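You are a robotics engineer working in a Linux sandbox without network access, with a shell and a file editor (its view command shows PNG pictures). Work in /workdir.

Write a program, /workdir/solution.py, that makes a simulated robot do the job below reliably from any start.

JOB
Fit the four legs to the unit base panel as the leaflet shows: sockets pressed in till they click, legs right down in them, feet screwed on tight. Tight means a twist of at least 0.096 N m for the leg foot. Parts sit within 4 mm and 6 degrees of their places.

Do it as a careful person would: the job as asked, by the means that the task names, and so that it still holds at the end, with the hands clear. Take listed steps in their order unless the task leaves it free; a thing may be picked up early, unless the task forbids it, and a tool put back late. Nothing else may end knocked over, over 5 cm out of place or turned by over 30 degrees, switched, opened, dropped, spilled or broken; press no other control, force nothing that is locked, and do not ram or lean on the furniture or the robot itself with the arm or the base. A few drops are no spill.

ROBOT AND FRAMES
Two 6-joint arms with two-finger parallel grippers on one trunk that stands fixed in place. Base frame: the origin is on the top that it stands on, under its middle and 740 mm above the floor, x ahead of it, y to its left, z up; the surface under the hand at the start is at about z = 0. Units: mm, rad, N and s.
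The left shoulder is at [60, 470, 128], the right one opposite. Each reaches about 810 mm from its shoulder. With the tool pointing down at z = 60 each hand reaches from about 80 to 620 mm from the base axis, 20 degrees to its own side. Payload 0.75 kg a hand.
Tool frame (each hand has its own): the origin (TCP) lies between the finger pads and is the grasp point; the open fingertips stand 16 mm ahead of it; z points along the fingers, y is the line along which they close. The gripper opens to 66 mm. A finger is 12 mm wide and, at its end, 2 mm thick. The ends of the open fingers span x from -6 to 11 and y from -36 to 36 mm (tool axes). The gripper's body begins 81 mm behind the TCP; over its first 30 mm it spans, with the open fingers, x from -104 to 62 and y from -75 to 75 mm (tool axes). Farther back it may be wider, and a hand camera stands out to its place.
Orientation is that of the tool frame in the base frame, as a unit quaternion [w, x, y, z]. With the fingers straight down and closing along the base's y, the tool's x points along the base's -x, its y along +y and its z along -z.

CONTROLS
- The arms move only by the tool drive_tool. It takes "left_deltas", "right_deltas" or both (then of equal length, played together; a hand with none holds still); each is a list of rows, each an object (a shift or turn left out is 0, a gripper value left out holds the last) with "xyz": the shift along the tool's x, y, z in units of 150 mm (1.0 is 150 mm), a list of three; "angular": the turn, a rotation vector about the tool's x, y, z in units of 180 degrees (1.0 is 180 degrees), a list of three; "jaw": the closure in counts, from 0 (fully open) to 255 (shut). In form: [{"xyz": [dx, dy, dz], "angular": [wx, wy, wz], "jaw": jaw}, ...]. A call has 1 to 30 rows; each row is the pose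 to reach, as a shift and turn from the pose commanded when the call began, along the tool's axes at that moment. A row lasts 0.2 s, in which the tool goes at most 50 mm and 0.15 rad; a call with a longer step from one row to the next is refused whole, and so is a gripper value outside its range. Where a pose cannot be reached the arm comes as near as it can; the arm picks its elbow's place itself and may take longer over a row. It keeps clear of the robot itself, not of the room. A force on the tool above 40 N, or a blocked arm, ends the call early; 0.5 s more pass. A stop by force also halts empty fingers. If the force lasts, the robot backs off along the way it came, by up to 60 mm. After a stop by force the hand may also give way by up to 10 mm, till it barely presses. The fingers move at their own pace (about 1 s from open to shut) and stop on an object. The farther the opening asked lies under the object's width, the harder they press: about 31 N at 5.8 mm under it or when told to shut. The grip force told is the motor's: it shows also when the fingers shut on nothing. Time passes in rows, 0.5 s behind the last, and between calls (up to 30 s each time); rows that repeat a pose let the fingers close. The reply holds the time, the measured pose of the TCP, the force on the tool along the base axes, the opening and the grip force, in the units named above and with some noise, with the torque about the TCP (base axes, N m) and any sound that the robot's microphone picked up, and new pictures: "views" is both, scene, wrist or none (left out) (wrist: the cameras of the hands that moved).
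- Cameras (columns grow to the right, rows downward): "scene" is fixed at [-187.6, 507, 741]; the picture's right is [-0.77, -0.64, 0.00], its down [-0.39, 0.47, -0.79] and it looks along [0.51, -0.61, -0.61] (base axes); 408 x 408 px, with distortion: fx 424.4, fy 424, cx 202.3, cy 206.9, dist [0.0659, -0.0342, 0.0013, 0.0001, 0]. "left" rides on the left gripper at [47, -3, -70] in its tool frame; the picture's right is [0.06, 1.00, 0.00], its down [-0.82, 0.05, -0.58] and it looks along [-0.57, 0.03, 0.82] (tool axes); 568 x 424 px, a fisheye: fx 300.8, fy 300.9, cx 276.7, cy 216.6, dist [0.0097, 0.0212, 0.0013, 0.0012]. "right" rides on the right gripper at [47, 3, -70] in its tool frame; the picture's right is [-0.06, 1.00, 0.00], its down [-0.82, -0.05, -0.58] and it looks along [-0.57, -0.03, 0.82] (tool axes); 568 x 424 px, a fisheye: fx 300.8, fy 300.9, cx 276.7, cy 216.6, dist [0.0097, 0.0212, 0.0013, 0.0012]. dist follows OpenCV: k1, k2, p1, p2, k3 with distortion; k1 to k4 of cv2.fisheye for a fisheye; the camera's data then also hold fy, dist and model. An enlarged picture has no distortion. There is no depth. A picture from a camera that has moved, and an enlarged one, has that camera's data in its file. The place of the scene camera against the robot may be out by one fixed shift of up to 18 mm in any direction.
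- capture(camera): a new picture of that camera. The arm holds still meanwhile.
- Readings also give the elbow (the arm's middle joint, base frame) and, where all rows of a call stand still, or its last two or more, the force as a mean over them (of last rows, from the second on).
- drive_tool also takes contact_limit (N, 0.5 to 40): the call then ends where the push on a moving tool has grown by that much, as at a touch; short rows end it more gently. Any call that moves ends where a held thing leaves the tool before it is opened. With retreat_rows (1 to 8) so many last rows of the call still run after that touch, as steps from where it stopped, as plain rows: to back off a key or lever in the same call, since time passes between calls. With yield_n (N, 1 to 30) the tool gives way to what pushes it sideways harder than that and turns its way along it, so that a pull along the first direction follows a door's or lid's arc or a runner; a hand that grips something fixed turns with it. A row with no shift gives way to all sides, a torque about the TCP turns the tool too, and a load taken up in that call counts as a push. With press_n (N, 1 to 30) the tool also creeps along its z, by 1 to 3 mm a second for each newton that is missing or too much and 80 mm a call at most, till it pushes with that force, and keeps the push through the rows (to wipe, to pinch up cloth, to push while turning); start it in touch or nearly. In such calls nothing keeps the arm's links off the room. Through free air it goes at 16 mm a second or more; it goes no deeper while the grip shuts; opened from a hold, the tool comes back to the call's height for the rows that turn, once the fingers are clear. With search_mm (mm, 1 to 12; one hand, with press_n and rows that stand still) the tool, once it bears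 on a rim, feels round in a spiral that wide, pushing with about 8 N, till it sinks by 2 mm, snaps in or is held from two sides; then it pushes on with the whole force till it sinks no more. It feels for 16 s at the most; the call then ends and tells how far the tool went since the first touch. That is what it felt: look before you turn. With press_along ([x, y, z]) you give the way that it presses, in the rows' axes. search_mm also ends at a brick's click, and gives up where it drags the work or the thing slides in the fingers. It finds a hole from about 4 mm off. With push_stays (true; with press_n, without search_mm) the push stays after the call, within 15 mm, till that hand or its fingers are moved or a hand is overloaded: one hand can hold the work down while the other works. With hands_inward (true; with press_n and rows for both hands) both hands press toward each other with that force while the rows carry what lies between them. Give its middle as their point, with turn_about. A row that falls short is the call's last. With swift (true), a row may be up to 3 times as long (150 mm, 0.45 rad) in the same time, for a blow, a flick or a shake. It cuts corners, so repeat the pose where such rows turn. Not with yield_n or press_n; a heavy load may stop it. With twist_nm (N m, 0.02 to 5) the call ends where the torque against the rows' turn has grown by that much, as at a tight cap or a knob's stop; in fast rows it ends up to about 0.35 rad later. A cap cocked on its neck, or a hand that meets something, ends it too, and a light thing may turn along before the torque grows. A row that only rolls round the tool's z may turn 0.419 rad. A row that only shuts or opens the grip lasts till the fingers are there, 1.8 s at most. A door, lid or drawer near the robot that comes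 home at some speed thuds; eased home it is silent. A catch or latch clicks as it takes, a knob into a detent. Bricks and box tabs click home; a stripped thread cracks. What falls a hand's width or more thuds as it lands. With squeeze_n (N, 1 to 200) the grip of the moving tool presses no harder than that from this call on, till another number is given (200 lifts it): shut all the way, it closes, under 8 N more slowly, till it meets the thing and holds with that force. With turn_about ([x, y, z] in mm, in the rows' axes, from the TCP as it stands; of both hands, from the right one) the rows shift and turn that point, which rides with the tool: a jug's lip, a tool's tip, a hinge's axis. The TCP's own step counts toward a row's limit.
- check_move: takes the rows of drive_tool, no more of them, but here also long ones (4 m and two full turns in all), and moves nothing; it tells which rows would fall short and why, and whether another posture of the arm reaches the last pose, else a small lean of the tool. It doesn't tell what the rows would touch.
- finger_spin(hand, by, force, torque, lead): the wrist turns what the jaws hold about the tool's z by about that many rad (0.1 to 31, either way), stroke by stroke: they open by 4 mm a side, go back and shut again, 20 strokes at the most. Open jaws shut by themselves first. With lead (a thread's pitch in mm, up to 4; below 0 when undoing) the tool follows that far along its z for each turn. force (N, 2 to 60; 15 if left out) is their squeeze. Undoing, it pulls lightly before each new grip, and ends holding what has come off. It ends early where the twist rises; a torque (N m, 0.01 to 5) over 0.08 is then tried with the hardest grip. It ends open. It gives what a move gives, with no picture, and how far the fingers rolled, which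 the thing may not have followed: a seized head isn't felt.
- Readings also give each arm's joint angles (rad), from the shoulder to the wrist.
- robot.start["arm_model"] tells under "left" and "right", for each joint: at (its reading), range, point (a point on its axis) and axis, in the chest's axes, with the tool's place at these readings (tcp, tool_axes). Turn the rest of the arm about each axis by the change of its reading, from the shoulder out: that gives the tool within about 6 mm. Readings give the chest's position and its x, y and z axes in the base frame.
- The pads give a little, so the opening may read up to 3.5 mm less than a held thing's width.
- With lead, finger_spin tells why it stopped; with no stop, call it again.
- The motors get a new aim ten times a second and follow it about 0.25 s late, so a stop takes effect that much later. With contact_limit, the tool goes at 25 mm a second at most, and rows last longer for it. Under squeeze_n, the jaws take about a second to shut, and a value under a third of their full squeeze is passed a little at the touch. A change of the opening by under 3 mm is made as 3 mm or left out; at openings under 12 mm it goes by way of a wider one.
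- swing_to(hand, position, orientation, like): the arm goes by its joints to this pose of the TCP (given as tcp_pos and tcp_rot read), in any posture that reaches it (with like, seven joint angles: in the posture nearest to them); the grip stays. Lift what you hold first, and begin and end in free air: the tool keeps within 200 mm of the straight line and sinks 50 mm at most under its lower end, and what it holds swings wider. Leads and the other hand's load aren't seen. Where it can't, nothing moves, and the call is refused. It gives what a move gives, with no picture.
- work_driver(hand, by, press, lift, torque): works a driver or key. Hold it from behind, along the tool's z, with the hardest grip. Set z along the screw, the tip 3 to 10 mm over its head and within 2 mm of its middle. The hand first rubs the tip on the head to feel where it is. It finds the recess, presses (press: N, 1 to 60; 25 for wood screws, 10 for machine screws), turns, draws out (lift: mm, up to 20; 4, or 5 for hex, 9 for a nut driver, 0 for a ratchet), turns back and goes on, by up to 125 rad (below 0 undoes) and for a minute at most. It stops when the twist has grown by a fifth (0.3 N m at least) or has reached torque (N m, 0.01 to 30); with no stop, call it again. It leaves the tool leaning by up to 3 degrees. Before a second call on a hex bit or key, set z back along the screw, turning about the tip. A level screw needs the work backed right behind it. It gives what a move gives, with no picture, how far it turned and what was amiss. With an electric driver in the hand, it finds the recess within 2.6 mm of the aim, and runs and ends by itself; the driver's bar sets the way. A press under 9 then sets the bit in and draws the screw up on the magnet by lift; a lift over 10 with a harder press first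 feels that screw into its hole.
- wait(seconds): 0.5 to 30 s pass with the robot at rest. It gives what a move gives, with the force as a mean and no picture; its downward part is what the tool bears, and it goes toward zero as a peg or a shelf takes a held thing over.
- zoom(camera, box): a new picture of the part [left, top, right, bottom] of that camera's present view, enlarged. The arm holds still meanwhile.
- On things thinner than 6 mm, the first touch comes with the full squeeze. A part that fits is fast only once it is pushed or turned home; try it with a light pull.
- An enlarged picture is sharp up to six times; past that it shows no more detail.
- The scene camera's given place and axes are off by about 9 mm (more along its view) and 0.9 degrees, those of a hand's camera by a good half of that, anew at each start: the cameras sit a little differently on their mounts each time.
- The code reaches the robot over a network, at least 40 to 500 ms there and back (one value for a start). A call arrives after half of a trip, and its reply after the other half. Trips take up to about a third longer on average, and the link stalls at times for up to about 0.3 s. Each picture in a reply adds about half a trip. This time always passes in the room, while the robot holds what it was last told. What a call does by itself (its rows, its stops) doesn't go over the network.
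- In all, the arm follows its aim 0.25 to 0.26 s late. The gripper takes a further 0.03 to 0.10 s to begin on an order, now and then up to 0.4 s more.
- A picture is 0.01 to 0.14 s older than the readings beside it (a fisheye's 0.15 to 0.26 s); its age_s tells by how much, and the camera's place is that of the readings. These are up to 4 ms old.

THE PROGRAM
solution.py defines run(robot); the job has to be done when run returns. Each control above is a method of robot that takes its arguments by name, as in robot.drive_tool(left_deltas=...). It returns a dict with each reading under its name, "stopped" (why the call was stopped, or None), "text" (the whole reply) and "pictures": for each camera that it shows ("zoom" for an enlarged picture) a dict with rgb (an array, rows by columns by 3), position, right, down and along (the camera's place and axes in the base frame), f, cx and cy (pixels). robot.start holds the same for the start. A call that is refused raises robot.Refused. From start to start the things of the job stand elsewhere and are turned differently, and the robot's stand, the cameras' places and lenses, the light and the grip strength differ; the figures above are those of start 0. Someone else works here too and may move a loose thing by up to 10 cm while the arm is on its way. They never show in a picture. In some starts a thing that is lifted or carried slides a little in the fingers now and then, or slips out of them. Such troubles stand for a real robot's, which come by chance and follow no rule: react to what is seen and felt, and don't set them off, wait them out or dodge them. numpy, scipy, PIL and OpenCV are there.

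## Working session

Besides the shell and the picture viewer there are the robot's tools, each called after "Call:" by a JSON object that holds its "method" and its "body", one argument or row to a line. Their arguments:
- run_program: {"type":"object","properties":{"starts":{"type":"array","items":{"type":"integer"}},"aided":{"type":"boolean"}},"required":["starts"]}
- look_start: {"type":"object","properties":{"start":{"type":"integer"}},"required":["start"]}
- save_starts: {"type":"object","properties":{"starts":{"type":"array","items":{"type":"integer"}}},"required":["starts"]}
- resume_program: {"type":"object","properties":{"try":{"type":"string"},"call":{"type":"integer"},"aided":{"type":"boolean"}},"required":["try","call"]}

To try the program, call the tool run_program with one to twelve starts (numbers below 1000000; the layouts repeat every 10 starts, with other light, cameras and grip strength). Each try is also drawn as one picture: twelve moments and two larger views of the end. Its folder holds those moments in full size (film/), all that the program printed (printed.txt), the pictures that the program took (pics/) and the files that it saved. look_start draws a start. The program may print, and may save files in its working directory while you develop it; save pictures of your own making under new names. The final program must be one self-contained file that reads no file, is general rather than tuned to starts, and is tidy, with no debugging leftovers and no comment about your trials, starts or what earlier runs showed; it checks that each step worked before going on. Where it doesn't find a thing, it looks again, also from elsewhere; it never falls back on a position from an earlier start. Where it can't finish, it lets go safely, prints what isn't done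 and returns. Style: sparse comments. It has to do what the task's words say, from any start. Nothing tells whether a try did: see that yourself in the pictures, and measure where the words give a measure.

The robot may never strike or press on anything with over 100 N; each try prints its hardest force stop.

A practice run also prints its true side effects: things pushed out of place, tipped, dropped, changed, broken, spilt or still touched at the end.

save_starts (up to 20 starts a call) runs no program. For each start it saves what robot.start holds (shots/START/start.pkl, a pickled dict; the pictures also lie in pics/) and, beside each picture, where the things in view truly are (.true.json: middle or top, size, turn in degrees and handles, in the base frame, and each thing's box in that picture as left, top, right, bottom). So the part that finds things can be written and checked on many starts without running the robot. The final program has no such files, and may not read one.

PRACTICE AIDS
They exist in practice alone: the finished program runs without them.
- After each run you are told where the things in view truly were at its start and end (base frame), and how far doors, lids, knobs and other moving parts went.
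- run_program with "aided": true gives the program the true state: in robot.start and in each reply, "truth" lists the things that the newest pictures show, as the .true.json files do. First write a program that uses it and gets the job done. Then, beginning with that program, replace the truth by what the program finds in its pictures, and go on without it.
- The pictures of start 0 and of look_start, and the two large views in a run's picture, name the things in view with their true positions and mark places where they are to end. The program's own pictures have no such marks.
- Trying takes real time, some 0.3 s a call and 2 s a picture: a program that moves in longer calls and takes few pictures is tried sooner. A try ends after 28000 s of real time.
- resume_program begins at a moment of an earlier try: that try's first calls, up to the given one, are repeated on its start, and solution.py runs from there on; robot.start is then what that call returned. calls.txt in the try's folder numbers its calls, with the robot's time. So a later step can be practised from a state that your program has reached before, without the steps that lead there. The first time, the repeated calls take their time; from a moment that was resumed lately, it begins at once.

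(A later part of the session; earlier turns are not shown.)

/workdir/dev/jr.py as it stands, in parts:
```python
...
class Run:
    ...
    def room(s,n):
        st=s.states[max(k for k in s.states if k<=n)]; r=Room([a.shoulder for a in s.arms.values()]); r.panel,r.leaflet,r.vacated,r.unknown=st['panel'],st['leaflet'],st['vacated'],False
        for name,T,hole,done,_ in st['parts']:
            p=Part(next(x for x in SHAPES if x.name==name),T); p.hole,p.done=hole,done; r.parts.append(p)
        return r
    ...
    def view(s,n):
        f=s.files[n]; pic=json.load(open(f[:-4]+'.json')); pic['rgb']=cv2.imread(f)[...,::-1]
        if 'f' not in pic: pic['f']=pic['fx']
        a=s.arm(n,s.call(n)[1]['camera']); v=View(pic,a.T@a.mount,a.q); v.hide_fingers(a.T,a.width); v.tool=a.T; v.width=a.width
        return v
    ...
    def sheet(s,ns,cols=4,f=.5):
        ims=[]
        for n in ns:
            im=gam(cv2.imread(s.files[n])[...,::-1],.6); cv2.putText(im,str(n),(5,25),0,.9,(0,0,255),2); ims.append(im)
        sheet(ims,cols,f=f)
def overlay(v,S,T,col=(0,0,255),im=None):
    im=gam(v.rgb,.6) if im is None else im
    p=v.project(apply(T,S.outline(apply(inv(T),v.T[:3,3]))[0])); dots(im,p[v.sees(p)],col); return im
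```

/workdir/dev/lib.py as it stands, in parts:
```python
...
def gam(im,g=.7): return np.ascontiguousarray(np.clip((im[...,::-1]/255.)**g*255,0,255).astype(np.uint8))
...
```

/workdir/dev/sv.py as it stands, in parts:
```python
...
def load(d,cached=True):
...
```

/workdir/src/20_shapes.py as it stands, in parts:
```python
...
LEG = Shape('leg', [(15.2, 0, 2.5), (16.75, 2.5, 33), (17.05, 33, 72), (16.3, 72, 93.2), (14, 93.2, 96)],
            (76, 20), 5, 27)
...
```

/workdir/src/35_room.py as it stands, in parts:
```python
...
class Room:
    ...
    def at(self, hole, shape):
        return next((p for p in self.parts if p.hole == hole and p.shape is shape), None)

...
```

Call:
{"method": "run_program", "body": {
  "starts": [56,58]
}}

```text
start 56: the program ran to its end; ended at 1607 s after 1145 calls; force stops 0; side effects: none; picture: runs/034_start56/film.png
truly, at the start (base frame, mm): unit leg middle [134.0, -322.0, 48.0], turned -169.0 degrees; unit leg middle [350.0, -395.0, 48.0], turned -82.0 degrees; unit leg middle [505.0, -333.0, 48.0], turned 151.0 degrees; unit leg middle [572.0, -308.0, 48.0], turned -151.0 degrees; leg socket middle [445.0, 339.0, 22.0], turned -98.0 degrees; leg foot middle [493.0, -436.0, 21.0], turned 91.0 degrees; leg socket middle [461.0, 129.0, 22.0], turned 169.0 degrees; leg foot middle [217.0, -371.0, 21.0], turned 28.0 degrees; leg socket middle [153.0, 149.0, 22.0], turned -20.0 degrees; leg foot middle [297.0, -518.0, 21.0], turned -110.0 degrees; leg socket middle [266.0, 180.0, 22.0], turned 128.0 degrees; leg foot middle [494.0, -559.0, 21.0], turned -135.0 degrees; unit base panel middle [400.0, -100.0, 9.0], turned -90.0 degrees
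truly, at the end (base frame, mm): unit leg middle [315.0, -247.0, 71.0], turned -92.0 degrees; unit leg middle [464.0, 40.0, 71.0], turned 6.0 degrees; unit leg middle [304.0, 33.0, 71.0], turned 87.0 degrees; unit leg middle [476.0, -240.0, 71.0], turned 114.0 degrees; leg socket middle [315.0, -247.0, 28.0], turned -34.0 degrees; leg foot middle [476.0, -240.0, 122.0], turned 16.0 degrees; leg socket middle [475.0, -240.0, 28.0], turned 175.0 degrees; leg foot middle [315.0, -247.0, 122.0], turned -35.0 degrees; leg socket middle [303.0, 33.0, 28.0], turned -5.0 degrees; leg foot middle [464.0, 40.0, 122.0], turned 19.0 degrees; leg socket middle [463.0, 40.0, 28.0], turned -110.0 degrees; leg foot middle [304.0, 33.0, 122.0], turned -172.0 degrees
All sockets, legs and feet are fitted.

start 58: the program ran to its end; ended at 2138 s after 1474 calls; force stops 0; side effects: none; picture: runs/034_start58/film.png
truly, at the start (base frame, mm): unit leg middle [215.0, -415.0, 48.0], turned -108.0 degrees; unit leg middle [367.0, -423.0, 48.0], turned -151.0 degrees; unit leg middle [435.0, -379.0, 48.0], turned -87.0 degrees; unit leg middle [520.0, -400.0, 48.0], turned -100.0 degrees; leg socket middle [426.0, 283.0, 23.0], turned 25.0 degrees; leg foot middle [233.0, -506.0, 21.0], turned -119.0 degrees; leg socket middle [486.0, 181.0, 22.0], turned -68.0 degrees; leg foot middle [576.0, -613.0, 21.0], turned -146.0 degrees; leg socket middle [271.0, 225.0, 22.0], turned -172.0 degrees; leg foot middle [480.0, -521.0, 21.0], turned -7.0 degrees; leg socket middle [338.0, 138.0, 28.0], turned -90.0 degrees; leg foot middle [221.0, -599.0, 21.0], turned 70.0 degrees; unit base panel middle [400.0, -150.0, 9.0], turned -90.0 degrees
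truly, at the end (base frame, mm): unit leg middle [313.0, -293.0, 71.0], turned 11.0 degrees; unit leg middle [482.0, -18.0, 71.0], turned 74.0 degrees; unit leg middle [473.0, -298.0, 71.0], turned 178.0 degrees; unit leg middle [322.0, -13.0, 71.0], turned 59.0 degrees; leg socket middle [473.0, -298.0, 28.0], turned -153.0 degrees; leg foot middle [313.0, -293.0, 122.0], turned 180.0 degrees; leg socket middle [482.0, -18.0, 28.0], turned -105.0 degrees; leg foot middle [322.0, -13.0, 122.0], turned 44.0 degrees; leg socket middle [313.0, -293.0, 28.0], turned 16.0 degrees; leg foot middle [482.0, -18.0, 122.0], turned 0.0 degrees; leg socket middle [322.0, -13.0, 28.0], turned -114.0 degrees; leg foot middle [473.0, -298.0, 122.0], turned -9.0 degrees; unit base panel middle [398.0, -156.0, 9.0], turned -92.0 degrees
Trouble: a leg is not where it was
Trouble: a leg is not where it was
Trouble: a leg is not where it was
All sockets, legs and feet are fitted.
```

```bash
cd /workdir; for r in 034_start56 034_start58; do awk '/---- carry foot/{p=1} p' runs/$r/log.txt | grep -e '----' -e ' panel ' -e sunk -e '####' -e 'see leg' | sed 's/^\([0-9]*\) [0-9]*s /\1 /; s/  */ /g' | cut -c1-90 | awk '/sunk/{printf "%s/%s ",$3,$4; next}{printf "\n%s",$0; printf " "}' | grep -v STOCK; done; cat > dev/k14.py <<'E'
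exec(open('/workdir/dev/jr.py').read())
R=Run('033_start58'); ims=[]
for n in (898,899,995,996):
    v=R.view(n); room=R.room(n); leg=room.at(2,LEG); im=gam(v.rgb,.55); im[v.hidden>0]//=2
    for p in room.parts:
        if p.hole is not None: overlay(v,p.shape,p.T,(0,0,255) if p is leg else (0,160,0),im)
    ims.append(im)
sheet(ims,4,f=.6)
E
python3 dev/k14.py
```

```text
440 ---- carry foot 3 right [ 302.1 -521.3 20.6] 45.00 False 
458 panel 0 0.00 [0. 0. 0. 0. 0. 0.] 0 
459 see leg 87 0.82 [-1.9 2.2 0.4 0.6 1.4 0. ] 0/3.05 0/1.74 3/1.37 
641 ---- carry foot 1 right [ 498.5 -563.6 20.4] 30.00 False 
661 panel 85 0.99 [-1.5 1.4 0. -0.1 0.1 0.3] 0 
662 see leg 77 0.75 [-0.9 0.4 0.1 -0.4 0.5 -0. ] 0/1.89 0/1.90 3/1.81 
789 ---- carry foot 2 right [ 498.5 -441.2 21.3] 0.00 False 
809 panel 123 0.98 [-8.6 -5.6 0.8 0.1 0. 1.9] 1 
810 see leg 52 0.98 [ 0.2 0.3 0.1 -0.8 0.3 -0. ] 0/4.62 0/1.62 0/1.64 3/1.55 
937 ---- carry foot 0 right [ 222.4 -373.7 21. ] 15.00 False 
956 panel 201 1.00 [-0.2 -0.2 -0.6 -0.1 -0. -0.1] 0 
957 see leg 45 1.00 [ 0.1 0.2 0.1 -0.4 -0.1 -0. ] 0/2.99 0/0.61 
1144 panel 727 0.90 [ 0.5 -0.9 0.3 -0. 0.3 -0. ] 0 

441 ---- carry foot 3 right [ 494.6 -512.9 21.8] 37.00 False 
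460 panel 0 0.00 [0. 0. 0. 0. 0. 0.] 0 
461 see leg 92 0.89 [1.2 2.2 0.2 0.6 0.1 0. ] 0/2.23 0/2.01 3/0.01 
657 ---- carry foot 1 right [ 591.5 -603.8 20. ] 15.00 False 
676 panel 82 0.90 [ 1.8 -7.7 -0.2 -0.1 0. -1.5] 1 
677 see leg 82 0.98 [-0.3 1.4 0.2 0.3 0.4 -0. ] 0/3.15 0/1.14 
834 ---- carry foot 2 right [ 236.2 -594.2 20.7] 0.00 False 
853 panel 95 1.00 [ 0.8 1. 1.4 0.2 0. -0. ] 0 
854 see leg 0 0.00 [0. 0. 0. 0. 0. 0.] 
854 #### trouble a leg is not where it was 0/0.42 0/0.42 
930 panel 875 0.79 [-0. -0.2 0.3 0.1 0.3 -0.1] 0 
930 ---- carry foot 2 right [ 408.2 -150.4 39.2] 0.00 False 
949 panel 87 1.00 [ 0.5 0.8 0.1 0. -0. 0. ] 0 
950 see leg 0 0.00 [0. 0. 0. 0. 0. 0.] 
950 #### trouble a leg is not where it was 0/0.03 0/-0.07 
1026 panel 654 0.68 [-0.6 -1.2 -0.6 -0.1 0.3 -0. ] 0 
1026 ---- carry foot 2 right [ 409.1 -148.4 39.2] 0.00 False 
1045 panel 75 1.00 [ 0.6 1.2 0.5 0.1 -0.1 0.1] 0 
1046 see leg 0 0.00 [0. 0. 0. 0. 0. 0.] 
1046 #### trouble a leg is not where it was 0/0.08 0/0.00 
1122 panel 740 0.82 [-1. -0.7 -0.4 -0.3 -0.2 0. ] 0 
1122 ---- carry foot 2 right [ 408.8 -148.9 39.6] 0.00 False 
1141 panel 72 0.92 [ 0.1 0.4 0.1 -0. -0. -0.1] 0 
1142 see leg 57 0.93 [ 0.1 0.1 0.2 -0.5 0.2 0. ] 0/2.09 0/0.77 
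1267 ---- carry foot 0 right [ 246.4 -500.8 20.9] 15.00 False 
1286 panel 188 1.00 [-0.9 -0.9 -0.4 0.2 -0.2 -0.2] 0 
1287 see leg 50 1.00 [-0.1 0.3 0.1 -0.1 0.3 0. ] 0/0.52 
1473 panel 636 0.79 [ 0.1 0.7 0.5 -0.1 0.3 -0.1] 0 
```

View /workdir/v/z.png

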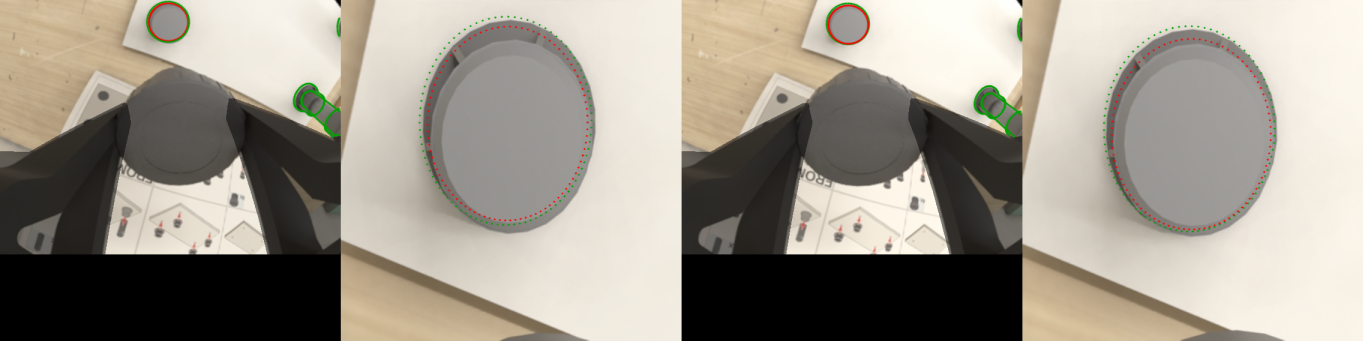

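```bash
cd /workdir; tail -66 runs/032_start56/calls.txt | head -26 | awk '{printf "%s:%s:%s ", $1,$2,substr($4,1,4)}'; cat > solution.py <<'E'
def run(robot):
    s=robot.start; r=robot.wait(seconds=0.5)
    print(r['right_tcp_pos'],r['right_tcp_rot'],r['right_width'],r['right_wrist_force'])
    print([(t['name'][-4:],t['centre'],t['tilt']) for t in robot.capture(camera='scene')['truth'] if t['centre'][0]<345 and t['centre'][1]>-60])
E
python3 - <<'E'
import json
for d,ns in (('032_start58',['753_zoom','770_zoom']),('032_start56',['773_zoom','789_zoom'])):
    for n in ns: j=json.load(open('/workdir/runs/%s/pics/%s.json'%(d,n))); print(d,n,j['position'],j['along'])
E
```

```text
727:952.0:driv 728:952.8:driv 729:953.6:driv 730:954.4:driv 731:955.6:driv 732:956.8:driv 733:958.0:driv 734:959.2:driv 735:960.4:driv 736:961.2:driv 737:961.3:zoom 738:963.5:driv 739:964.6:driv 740:965.4:driv 741:965.5:zoom 742:966.0:capt 743:966.4:zoom 744:967.3:driv 745:969.2:driv 746:970.2:driv 747:970.5:zoom 748:972.5:driv 749:973.4:driv 750:974.2:driv 751:975.2:swin 752:976.3:driv 032_start58 753_zoom [222.9, -70.8, 270.5] [0.4046, 0.61, -0.6813]
032_start58 770_zoom [292.8, -72.6, 199.9] [0.4332, 0.6034, -0.6694]
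032_start56 773_zoom [290.1, -54.8, 251.8] [0.4719, 0.7603, -0.4465]
032_start56 789_zoom [280.4, -27.8, 186.3] [0.4748, 0.7595, -0.4447]
```

Call:
{"method": "resume_program", "body": {
  "try": "032_start58",
  "call": 710,
  "aided": true
}}

```text
start 58: the program ran to its end; ended at 1007 s after 2 calls; force stops 1, the hardest at 40 N; side effects: leg foot is still touched; picture: runs/035_start58/film.png
truly, at the start (base frame, mm): unit leg middle [215.0, -415.0, 48.0], turned -108.0 degrees; unit leg middle [367.0, -423.0, 48.0], turned -151.0 degrees; unit leg middle [435.0, -379.0, 48.0], turned -87.0 degrees; unit leg middle [520.0, -400.0, 48.0], turned -100.0 degrees; leg socket middle [426.0, 283.0, 23.0], turned 25.0 degrees; leg foot middle [233.0, -506.0, 21.0], turned -119.0 degrees; leg socket middle [486.0, 181.0, 22.0], turned -68.0 degrees; leg foot middle [576.0, -613.0, 21.0], turned -146.0 degrees; leg socket middle [271.0, 225.0, 22.0], turned -172.0 degrees; leg foot middle [480.0, -521.0, 21.0], turned -7.0 degrees; leg socket middle [338.0, 138.0, 28.0], turned -90.0 degrees; leg foot middle [221.0, -599.0, 21.0], turned 70.0 degrees; unit base panel middle [400.0, -150.0, 9.0], turned -90.0 degrees
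truly, at the end (base frame, mm): unit leg middle [318.0, -292.0, 71.0], turned 116.0 degrees; unit leg middle [482.0, -14.0, 71.0], turned 72.0 degrees; unit leg middle [478.0, -294.0, 71.0], turned -76.0 degrees; unit leg middle [321.0, -11.0, 71.0], turned -49.0 degrees; leg socket middle [477.0, -294.0, 28.0], turned -150.0 degrees; leg foot middle [233.0, -506.0, 21.0], turned -119.0 degrees; leg socket middle [481.0, -14.0, 28.0], turned -107.0 degrees; leg foot middle [322.0, -9.0, 139.0], turned -66.0 degrees; leg socket middle [317.0, -292.0, 28.0], turned 24.0 degrees; leg foot middle [482.0, -14.0, 122.0], turned -4.0 degrees; leg socket middle [321.0, -12.0, 28.0], turned -102.0 degrees; leg foot middle [221.0, -599.0, 21.0], turned 70.0 degrees; unit base panel middle [399.0, -153.0, 9.0], turned -91.0 degrees; leaflet middle [701.0, -175.0, 133.0], turned -96.0 degrees
[329.1, -20.9, 148.3] [0.098, -0.484, 0.869, 0.04] 51.8 [5.4, 10.9, 3.9]
[(' leg', [321.0, -11.0, 71.0], 0), ('foot', [322.0, -9.0, 139.0], 2), ('cket', [321.0, -12.0, 28.0], 0)]
```

Call:
{"method": "resume_program", "body": {
  "try": "032_start58",
  "call": 715,
  "aided": true
}}

```text
start 58: the program ran to its end; ended at 1014 s after 2 calls; force stops 0; side effects: leg foot is still touched; picture: runs/036_start58/film.png
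truly, at the start (base frame, mm): unit leg middle [215.0, -415.0, 48.0], turned -108.0 degrees; unit leg middle [367.0, -423.0, 48.0], turned -151.0 degrees; unit leg middle [435.0, -379.0, 48.0], turned -87.0 degrees; unit leg middle [520.0, -400.0, 48.0], turned -100.0 degrees; leg socket middle [426.0, 283.0, 23.0], turned 25.0 degrees; leg foot middle [233.0, -506.0, 21.0], turned -119.0 degrees; leg socket middle [486.0, 181.0, 22.0], turned -68.0 degrees; leg foot middle [576.0, -613.0, 21.0], turned -146.0 degrees; leg socket middle [271.0, 225.0, 22.0], turned -172.0 degrees; leg foot middle [480.0, -521.0, 21.0], turned -7.0 degrees; leg socket middle [338.0, 138.0, 28.0], turned -90.0 degrees; leg foot middle [221.0, -599.0, 21.0], turned 70.0 degrees; unit base panel middle [400.0, -150.0, 9.0], turned -90.0 degrees
truly, at the end (base frame, mm): unit leg middle [318.0, -292.0, 71.0], turned 116.0 degrees; unit leg middle [482.0, -14.0, 71.0], turned 72.0 degrees; unit leg middle [478.0, -294.0, 71.0], turned -76.0 degrees; unit leg middle [322.0, -11.0, 71.0], turned -48.0 degrees; leg socket middle [478.0, -294.0, 28.0], turned -150.0 degrees; leg foot middle [233.0, -506.0, 21.0], turned -119.0 degrees; leg socket middle [482.0, -14.0, 28.0], turned -107.0 degrees; leg foot middle [321.0, -9.0, 133.0], turned -66.0 degrees; leg socket middle [318.0, -291.0, 28.0], turned 24.0 degrees; leg foot middle [482.0, -14.0, 122.0], turned -4.0 degrees; leg socket middle [322.0, -11.0, 28.0], turned -102.0 degrees; leg foot middle [221.0, -599.0, 21.0], turned 70.0 degrees; unit base panel middle [400.0, -153.0, 9.0], turned -91.0 degrees; leaflet middle [701.0, -175.0, 133.0], turned -96.0 degrees
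[328.9, -21.4, 142.6] [0.103, -0.482, 0.869, 0.045] 51.8 [3.5, 7.4, 15.2]
[(' leg', [322.0, -11.0, 71.0], 1), ('foot', [321.0, -9.0, 133.0], 2), ('cket', [322.0, -11.0, 28.0], 0)]
```

```bash
cd /workdir && ls src dev && wc -l src/* && cat src/60_job*
```

```text
dev:
an1.py
an2.py
an3.py
an4.py
an5.py
an6.py
an7.py
an8.py
an9.py
b1.py
b2.py
b3.py
b4.py
b5.py
b6.py
base.py
build.sh
c1.py
c2.py
c3.py
c4.py
c5.py
c6.py
c7.py
c8.py
cal.py
cal0.pkl
dbg.py
dg.py
ed.py
exp1.py
exp2.py
exp3.py
exp4.py
exp5.py
exp6.py
exp7.py
exph.py
fh.py
final.py
final_v1.txt
h1.py
jr.py
jump.py
k1.py
k10.py
k11.py
k12.py
k13.py
k14.py
k2.py
k3.py
k4.py
k5.py
k6.py
k7.py
k8.py
k9.py
lg.sh
lib.py
mk16.py
pics.py
rec.py
replay.py
resume.sh
s1.py
s2.py
st.sh
surveys.py
sv.py
t1.py
t2.py
t3.py
t4.py
t5.py
tr.py

src:
10_geom.py
20_shapes.py
30_vision.py
35_room.py
37_find.py
40_arm.py
50_plan.py
60_job.py
70_run.py
   98 src/10_geom.py
  120 src/20_shapes.py
  198 src/30_vision.py
   84 src/35_room.py
  198 src/37_find.py
  325 src/40_arm.py
  116 src/50_plan.py
  474 src/60_job.py
   10 src/70_run.py
 1623 total


# ---------------------------------------------------------------- the job

# Poses for looking over the table: heading toward the other arm (degrees), reach, height, lean, roll.
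SURVEY = [(-22, 240, 280, -0.38, 0), (-25, 440, 225, -0.2, 0), (-15, 500, 260, 0.3, 0), (5, 500, 260, 0.3, 0.5),
          (0, 440, 225, -0.2, 0.5), (22, 240, 280, -0.38, 0), (25, 440, 225, -0.2, -0.6), (25, 500, 260, 0.3, -0.4),
          (62, 440, 225, -0.2, 0), (68, 240, 280, -0.38, 0)]
TWIST, PRESSES, PATIENCE = 0.13, 4, 5


def surround(shape, T, margin):
    middle = apply(T, shape.middle)
    rims = apply(T, shape.rims.reshape(-1, 3))
    return rims + unit(rims - middle) * margin


class Job:
    def __init__(self, robot):
        self.robot = robot
        self.arms = [Arm(robot, side) for side in ('right', 'left')]
        self.room = Room([arm.shoulder for arm in self.arms])
        self.fast, self.presses, self.target = set(), [0] * len(HOLES), None
        self.random = np.random.default_rng(1)
        self.troubles = (Trouble, robot.Refused, ValueError)

    # Getting about

    def travel(self, arm, T, jaw=None):
        """Goes to T by the joints, with the shoulder raised as far as is needed to clear everything."""
        arm.anchor()
        q, ways = arm.joints(T), []
        if q is None:
            raise Trouble(f'the {arm.side} arm cannot reach that far')
        for up in (0, 0.07, 0.14, 0.22, 0.32, 0.45, 0.6):
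            raised = np.eye(6)[1] * -up
            path = arm.between([arm.q, arm.q + raised, q + raised, q] if up else [arm.q, q])
            gaps = self.room.clearance([arm.true(x)[0] for x in [arm.q] + path], arm.balls(), [arm.part])
            steps = np.arange(len(gaps))
            wanted = np.minimum(35, np.minimum(gaps[0] + 3 * steps, gaps[-1] + 3 * steps[::-1]))
            ways.append(((gaps - wanted).min(), path))
            if ways[-1][0] > -4:
                break
        arm.follow(max(ways, key=lambda way: way[0])[1], jaw)

    def park(self, arm):
        home = arm.aim(arm.shoulder * (1, 1, 0) + (260, 0, 270))
        if norm(gap6(home, arm.T)[:3]) > 40:
            self.travel(arm, home)

    def use(self, arm):
        for other in self.arms:
            if other is not arm:
                self.park(other)

    # Looking round

    def sweep(self, arm, jitter):
        inward, views = -np.sign(arm.shoulder[1]), []
        for heading, reach, height, tilt, roll in SURVEY:
            heading, roll = inward * ((heading * DEG, roll) + jitter * self.random.uniform(-1, 1, 2) * (0.15, 0.6))
            T = arm.aim(arm.shoulder * (1, 1, 0) + level(heading) * reach + Z * height, tilt, roll)
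            if arm.joints(T) is not None:
                self.travel(arm, T, OPEN)
                arm.knows_fingers = arm.knows_fingers or arm.find_fingers()
                views.append(arm.look())
        return views

    def circle_panel(self, arm):
        """Views of the panel from varied postures."""
        middle, mirror, views = self.room.panel[:3, 3], (1, np.sign(arm.shoulder[1]), 1), []
        for roll, side in ((-1.2, 0.3), (-0.6, -0.35), (0, 0.35), (0, 0), (0.6, 0.3), (1.2, -0.3)):
            for _ in range(500):
                p = middle * (1, 1, 0) + self.random.uniform((-220, -80, 200), (110, 330, 260)) * mirror
                T = turned(arm.aim(p, self.random.uniform(-0.35, 0.6), roll), level(arm.heading(p)) * side, p)
                camera = T @ arm.mount
                if angle(middle - camera[:3, 3], camera[:3, :3] @ (0, -0.2, 1)) < 0.45 and arm.joints(T) is not None:
                    self.travel(arm, T)
                    views.append(arm.look())
                    break
        return views

    def calibrate(self):
        room, views, panels = self.room, [], []
        for arm in self.arms:
            self.use(arm)
            own, panel = [], None
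            for attempt in range(3):
                own += self.sweep(arm, attempt > 0)
                if room.panel is None:
                    room.panel = search_panel(own)
                if room.panel is not None and arm.knows_fingers:
                    own += self.circle_panel(arm)
                    panel = arm.calibrate(own, room.panel)
                if panel is not None:
                    break
            else:
                raise Trouble(f'the {arm.side} camera does not find the panel')
            views.append(own)
            panels.append(panel)
        room.panel = align(self.arms, panels, views)
        return views[0] + views[1]

    def look_round(self):
        self.room.unknown, views = True, []
        for arm in self.arms:
            self.use(arm)
            views += self.sweep(arm, True)
        return views

    def take_stock(self, views):
        """Finds the panel, the leaflet and all parts anew; tells whether none is missing."""
        room = self.room
        near = [view for hole in HOLES for view in best_views(views, apply(room.panel, hole), 2)]
        if not self.see_panel(list(dict.fromkeys(near)), search=True):
            raise Trouble('the panel is not to be seen')
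        leaflet = search_leaflet(views, room.panel)
        room.leaflet, room.unknown = room.leaflet if leaflet is None else leaflet, False
        before, room.parts = room.parts, []
        for hole in range(len(HOLES)):
            for part in search_stack(views, room.panel @ pose(p=HOLES[hole])):
                part.hole = hole
                room.parts.append(part)
                if part.shape is FOOT and self.thread_left(part) > 5.5:
                    self.fast.discard((FOOT, hole))
        standing = [p for p in before if p.hole is None and p is not self.target and p.T[2, 2] > 0.8]
        room.parts += [p for p in standing if still_there(p, views)]
        return (search_parts(views, room, 0.6) or search_parts(views, room, 0.42)) and room.leaflet is not None

    def see_panel(self, views, search=False):
        """Follows the loose panel, and what stands on it, to where the views show it."""
        room, masks = self.room, [view.hidden.copy() for view in views]
        for view, part in itertools.product(views, room.parts):
            view.hide(part.shape, part.T)
        fits = [fit_panel(views, room.panel, off, 1.0) for off in (6, 20)]
        if search:
            fits.append(refind_panel(views, room.panel, 130))
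        for view, mask in zip(views, masks):
            view.hidden = mask
        fit = max(filter(None, fits), key=lambda fit: fit.count * (1.2 if fit is fits[0] else 1))
        LOG('panel', fit.count, fit.support, gap6(fit.T, room.panel), fits.index(fit))
        if fit.support < (0.45 if search else 0.6) or fit.count < 25 * max(len(views), 1):
            return False
        room.move_panel(fit.T)
        return True

    def close_up(self, arm, part):
        view = arm.look(surround(part.shape, part.T, 16))
        for other in self.room.parts:
            nearer = norm(other.middle - view.T[:3, 3]) < norm(part.middle - view.T[:3, 3])
            under = other.shape is SOCKET and part.hole is not None and other.hole == part.hole
            if other is not part and (nearer or under or part is arm.part):
                view.hide(other.shape, other.T)
        return view

    def accept(self, part, fit):
        LOG('see', part.shape.name, fit.count, fit.support, gap6(fit.T, part.T))
        if fit.support < 0.5 or fit.count < 20:
            raise Trouble(f'a {part.shape.name} is not where it was')
        part.T = fit.T

    def see_part(self, arm, part, off, lift, tilt, pivot=None):
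        view = self.close_up(arm, part)
        shifts = np.vstack([np.zeros(3), ring(6) * 1.3 * off])
        fits = [fit_part(part.shape, shifted(part.T, d), [view], off, lift, tilt, pivot) for d in shifts]
        self.accept(part, max(fits, key=lambda fit: fit.merit + 12 * (fit is fits[0])))
        if part.shape is LEG and part.hole is None:
            flipped = turned(part.T, part.T[:3, 0] * math.pi, part.middle)
            LOG('thread', threading(part.T, view) * 1000, threading(flipped, view) * 1000)
            if threading(flipped, view) > 0.008 + 2 * threading(part.T, view):
                part.T = flipped
                raise Replan

    def see_held(self, arm):
        """Measures how the part lies in the fingers."""
        part = arm.part
        part.T = arm.T @ arm.hold
        LOG('held')
        self.accept(part, fit_held(part.shape, arm.T, arm.hold, self.close_up(arm, part)))
        arm.hold = inv(arm.T) @ part.T

    # Handling

    def reach_for(self, arm, part, grasp):
        """Looks at a part from close by and shuts the fingers on it."""
        self.use(arm)
        self.travel(arm, backed(part.T @ grasp), OPEN)
        level_part = angle(part.T[:3, 2], Z) < 0.1
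        self.see_part(arm, part, 8, 2 if level_part else 4, 0.01 if level_part else 0.1)
        G = part.T @ grasp
        arm.ease(G, np.zeros(3), -G[:3, 2])
        LOG('at', gap6(G, arm.T))
        arm.grip(0)
        width = 2 * max(r for r, a, b in part.shape.stack if a <= grasp[2, 3] <= b)
        if not width - 7 < arm.width < width + 3:
            raise Trouble(f'the fingers missed the {part.shape.name}')

    def pick(self, arm, part, grasp):
        self.reach_for(arm, part, grasp)
        arm.part, arm.hold = part, centred(inv(arm.T) @ part.T)
        spot = np.r_[part.middle[:2], apply(part.T, part.shape.rims)[..., 2].min()]
        if spot[2] < 3 and self.room.fixed(spot + Z * 30) > 20:
            self.room.vacated.append(spot)
        arm.back_off(Z, 60)
        self.see_held(arm)

    def release(self, arm):
        arm.grip(OPEN)
        arm.part = None
        arm.back_off(-arm.T[:3, 2], BACK)

    def turn_for(self, arm, goal, skip):
        """The held part's best turn about its axis at the goal, as a pose in the part's frame."""
        def cost(turn):
            G = goal @ turn @ inv(arm.hold)
            poses = [G, backed(G), shifted(G, Z * 85)]
            return strain(arm, self.room, poses, hand_balls(OPEN), skip) + angle(G[:3, 2], -Z) ** 2

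        turn = min((pose(rot(Z * a * DEG)) for a in range(0, 360, 5)), key=cost)
        return turn if cost(turn) < math.inf else None

    def viewpoint(self, arm, G, mouth, taker):
        """A pose above G from which the camera sees the panel's edges and the taker's mouth past the other parts."""
        room = self.room
        edges = apply(room.panel, panel_outline(Z * 300)[0])
        edges = edges[np.linalg.norm((edges - mouth.mean(0))[:, :2], axis=1) < 200]
        others = [p for p in room.parts if p.hole is not None and p is not taker]
        view, best = View(arm.wide, arm.mount), (-math.inf, None)
        view.hide_fingers(np.eye(4), arm.width)
        view.hide(arm.part.shape, arm.hold)
        for aside in np.vstack([np.zeros(3), ring(12) * 25, ring(12) * 45, ring(12) * 65]):
            T, merit = shifted(G, aside + Z * 62), -norm(aside) / 300
            for P in (mouth, edges):
                clear = view.sees(view.project(apply(inv(T), P)))
                for other in others:
                    clear &= ~other.shape.hit(apply(inv(other.T) @ T, arm.mount[:3, 3]), apply(inv(other.T), P))
                merit += clear.mean()
            if merit > best[0] and strain(arm, room, [T], arm.balls(), [arm.part]) < 40:
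                best = (merit, T)
        if best[1] is None:
            raise Trouble('there is no room over the place')
        return best[1]

    def lower(self, arm, goal, above, most, inside=0.0):
        """Brings the held part down on the goal from that height and gives the height that is left.

        Where it sticks it is pushed with up to most, but only lightly once it is under the height inside.
        """
        def height():
            return (arm.T @ arm.hold)[2, 3] - goal[2, 3]

        arm.ease(shifted(goal, Z * above) @ inv(arm.hold), apply(arm.hold, Z * arm.part.shape.low), Z)
        LOG('over', gap6(shifted(goal, Z * above), arm.T @ arm.hold))
        TRUTH(self, arm, 'over')
        start, push, arm.sounds = height(), 0, ''
        while height() > min(most, 1.2) and push <= (most if height() > inside else 3) and 'snap' not in arm.sounds:
            before = height()
            if not arm.send(arm.ramp((arm.sunk(start - max(before - 9, -2), push), 3))):
                break
            LOG('sunk', push, height())
            if before - height() < np.clip(before / 2, 0.5, 2.5):
                push += 3
        return height()

    def put_down(self, arm, goals):
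        """Sets the held part down at the first of the goals that the hand can reach."""
        part = arm.part
        for goal in goals:
            turn = self.turn_for(arm, goal, [part])
            if turn is not None:
                self.travel(arm, shifted(goal @ turn, Z * 66) @ inv(arm.hold))
                with contextlib.suppress(Trouble):
                    self.see_held(arm)
                self.lower(arm, goal @ turn, 8, 0)
                part.T = goal @ turn
                return self.release(arm)
        raise Trouble(f'the {part.shape.name} cannot be put down as it is held')

    def insert(self, arm, hole):
        """Slides the held part into its place at the hole and leaves the fingers on it."""
        room, part, shape = self.room, arm.part, arm.part.shape
        stack = [room.at(hole, below) for below in SHAPES[:SHAPES.index(shape)]]
        for _ in range(4):
            turn = self.turn_for(arm, room.seat(hole, shape), stack + [part])
            if turn is None:
                raise Trouble(f'the {shape.name} cannot be fitted as it is held')
            goal = room.seat(hole, shape) @ turn
            mouth = apply(goal, ring(12) * (10, 26, 18)[len(stack)] + Z * (shape.low + shape.entry))
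            entry = shifted(goal, Z * shape.entry) @ inv(arm.hold)
            self.travel(arm, self.viewpoint(arm, entry, mouth, stack[-1] if stack else None))
            self.see_held(arm)
            known = self.see_panel([arm.look()])
            for below in stack:
                below.T = room.seat(hole, below.shape)
            if stack:
                self.see_part(arm, stack[-1], 1.5 if known else 5, 0.5, 0.03 if shape is FOOT else 0.004, np.zeros(3))
            elif not known:
                raise Trouble('the panel is not where it was')
            goal = room.seat(hole, shape) @ turn
            # A leg that is well inside its socket sinks home once it is let go.
            inside = {SOCKET: 0, LEG: shape.entry - 8, FOOT: 2.5}[shape]
            height = self.lower(arm, goal, shape.entry + 4, 9, inside)
            if arm.width < 15:
                raise Trouble(f'the {shape.name} slipped out')
            if height > 3 and 'snap' not in arm.sounds:
                self.see_held(arm)
                height = part.T[2, 3] - goal[2, 3]
            if height < max(3.5, inside) or 'snap' in arm.sounds:
                part.T, part.hole = room.seat(hole, shape), hole
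                return
            arm.back_off(Z, 60)
        raise Trouble(f'the {shape.name} does not go in')

    def press(self, arm, pushes):
        """Bears down on the held part, harder each time, till it is heard to snap in."""
        depth = arm.origin[0][2, 3] - arm.T[2, 3]
        for push in pushes:
            if 'snap' in arm.sounds or not arm.anchored:
                break
            arm.send(arm.ramp((arm.sunk(depth, push), 5), (arm.sunk(depth, push), 3), (arm.sunk(depth), 4)))
            LOG('press', push, arm.sounds, arm.reply['stopped'], gap6(arm.T, arm.origin[0]))
        return 'snap' in arm.sounds

    def stroke(self, arm, foot, turn, force, lean=np.eye(4), twist=None):
        """Turns the gripped foot clockwise, bearing on it with force, and lets go; tells whether the twist was felt."""
        turns = np.linspace(0, turn, math.ceil(turn / 0.13) + 1)
        path = arm.trace([lean @ shifted(turned(arm.T, -Z * a, foot.middle), -Z * LEAD * a) for a in turns])
        if path is None:
            raise Trouble('the hand cannot turn the foot')
        aims, felt = arm.lead(path, force), False
        if twist:
            arm.play(arm.ramp((aims[0], 4)))
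            felt = not arm.send(aims[1:5], twist_nm=twist) and 'torque' in (arm.reply['stopped'] or '')
            # The hand springs back at such a stop, so the stroke goes on behind it.
            aims = aims[4:]
        arm.play(arm.ramp((aims[0], 3)) + aims[1:])
        LOG('stroke', self.thread_left(foot), force, felt, arm.reply[arm.side + '_moment'][2], 'q6 %.0f' % ((arm.sent - arm.q)[5] * 1e3),
            'F1 %.1f' % ((arm.sent - arm.q)[0] * 43e3 / norm((foot.middle - arm.shoulder)[:2])), gap6(arm.T, arm.true(path[-1])[0])[:3])
        arm.play(arm.ramp((arm.q - arm.lag.mean(1), 3)))
        foot.T = shifted(foot.T, -Z * np.clip(self.thread_left(foot), 0, LEAD * turn))
        self.release(arm)
        TRUTH(self, arm, 'stroke', foot)
        return felt

    def thread_left(self, foot):
        return foot.T[2, 3] - self.room.panel[2, 3] - LEG.seat - FOOT.seat + THREAD_LENGTH

    def screw(self, foot):
        """The leg can spin in its socket: a push holds it while the foot runs down, a side load for the twist."""
        arm, tilt, first, last = plan_stroke(self.arms, self.room, foot)
        LOG('strokes', foot.hole, arm.side, tilt / DEG, (first - last) / DEG)
        ahead, tries = THREAD_LENGTH + 0.5, 0
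        for _ in range(30):
            ahead = np.clip(ahead, self.thread_left(foot) - 4, self.thread_left(foot) + 1.5)
            if ahead > 0:
                self.reach_for(arm, foot, FOOT.grasp(first, tilt))
                self.stroke(arm, foot, first - last, -Z * 10)
                ahead -= 0.95 * LEAD * (first - last)
            elif tries < 4:
                turn = 50 * DEG
                self.reach_for(arm, foot, FOOT.grasp((first + last + turn) / 2, tilt))
                side, lean = binding(arm, self.room, foot)
                if self.stroke(arm, foot, turn, side * (1.5 + 0.15 * tries) - Z * (13 + tries), lean, TWIST):
                    return self.fast.add((FOOT, foot.hole))
                tries += 1
        raise Trouble('a foot does not get tight')

    def place(self, shape, hole):
        """Carries a part to the hole, or to a stop on the way there."""
        part, arm, grasp, stop = plan_carry(self.arms, self.room, shape, hole)
        LOG('---- carry', shape.name, hole, arm.side, part.middle, angle(grasp[:3, 2], -Z) / DEG, stop is not None and stop[:3, 3])
        self.target = part
        self.pick(arm, part, grasp)
        if stop is not None:
            return self.put_down(arm, [stop])
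        self.fast.discard((shape, hole))
        self.insert(arm, hole)
        self.settle(arm, part, (19, 25) if shape is SOCKET else ())

    def press_again(self, socket):
        self.presses[socket.hole] += 1
        if self.presses[socket.hole] > PRESSES:
            return self.fast.add((SOCKET, socket.hole))
        place = Place(self.room, SOCKET, socket.T, [socket])
        _, arm, grasp = best_carry(self.arms, place, place)
        if arm is None:
            raise Trouble('no hand reaches the socket')
        self.reach_for(arm, socket, grasp)
        arm.sounds = ''
        self.settle(arm, socket, (19, 25, 30))

    def settle(self, arm, part, pushes):
        """Presses the part home, lets go and checks how it sits."""
        seat = self.room.seat(part.hole, part.shape)
        if self.press(arm, pushes) and part.shape is SOCKET:
            self.fast.add((SOCKET, part.hole))
        self.release(arm)
        self.see_part(arm, part, 5, 4, 0.02)
        TRUTH(self, arm, 'placed', part)
        if abs(part.T[2, 3] - seat[2, 3]) > 7:
            raise Trouble(f'the {part.shape.name} is not home')

    def advance(self, shape, hole):
        """Does the next thing toward having that part fitted at the hole."""
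        part = self.room.at(hole, shape)
        SNAP(self)
        if part is None:
            self.place(shape, hole)
        elif shape is FOOT:
            self.screw(part)
        else:
            self.press_again(part)

    def missing(self):
        """Steps still to do, in the leaflet's order; the holes that are hardest to reach come first."""
        far = sorted(range(len(HOLES)), key=lambda k: -norm(apply(self.room.panel, HOLES[k]) - self.arms[0].shoulder))
        return [(shape, k) for shape in SHAPES for k in far
                if not (self.room.at(k, shape) and (shape is LEG or (shape, k) in self.fast))]

    def free_hands(self):
        """Sets down what a hand still holds and takes the hands clear."""
        room = self.room
        for arm in self.arms:
            part = arm.part if arm.part and arm.part.hole is None else None
            if part:
                arm.grip(0)
            if part and arm.width > 15:
                goals = []
                for lean in (0, LYING[part.shape], angle(arm.hold[:3, 2], -Z) / DEG):
                    places = [place.T for place in resting_places(room, part, lean)]
                    goals += sorted(places, key=lambda T: norm((T - room.panel)[:2, 3]))
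                if room.clearance([arm.T], arm.balls(), [part])[0] < 15:
                    arm.back_off(Z, 60)
                self.put_down(arm, goals)
            elif arm.part or arm.width < OPEN - 4 or room.clearance([arm.T], arm.balls())[0] < 15:
                self.release(arm)

    def survey(self, views=None):
        for _ in range(2):
            complete = self.take_stock(views or self.look_round())
            CHECK(self)
            if complete:
                return
            views = None

    def work(self, views):
        """Works on till a fresh look round shows nothing left to do; after any trouble it looks round, too."""
        fewest, idle = math.inf, 0
        while idle < PATIENCE:
            try:
                self.free_hands()
                self.survey(views)
                if not self.missing():
                    return
                for _ in range(40):
                    if self.missing():
                        with contextlib.suppress(Replan):
                            self.advance(*self.missing()[0])
            except self.troubles as trouble:
                print('Trouble:', trouble)
                LOG('#### trouble', trouble)
            left = len(self.missing())
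            views, fewest, idle = None, min(fewest, left), 0 if left < fewest else idle + 1

    def withdraw(self):
        for step in [self.free_hands] + [lambda arm=arm: self.park(arm) for arm in self.arms]:
            with contextlib.suppress(*self.troubles):
                step()

    def report(self):
        undone = [shape for shape, _ in self.missing()] if self.room.panel is not None else SHAPES * len(HOLES)
        faults = [f'{shape.name} at {undone.count(shape)} of the holes' for shape in SHAPES if shape in undone]
        faults += ['a socket went no deeper, but was not heard to click' for n in self.presses if n > PRESSES]
        print('Not done: ' + '; '.join(faults) + '.' if faults else 'All sockets, legs and feet are fitted.')
```

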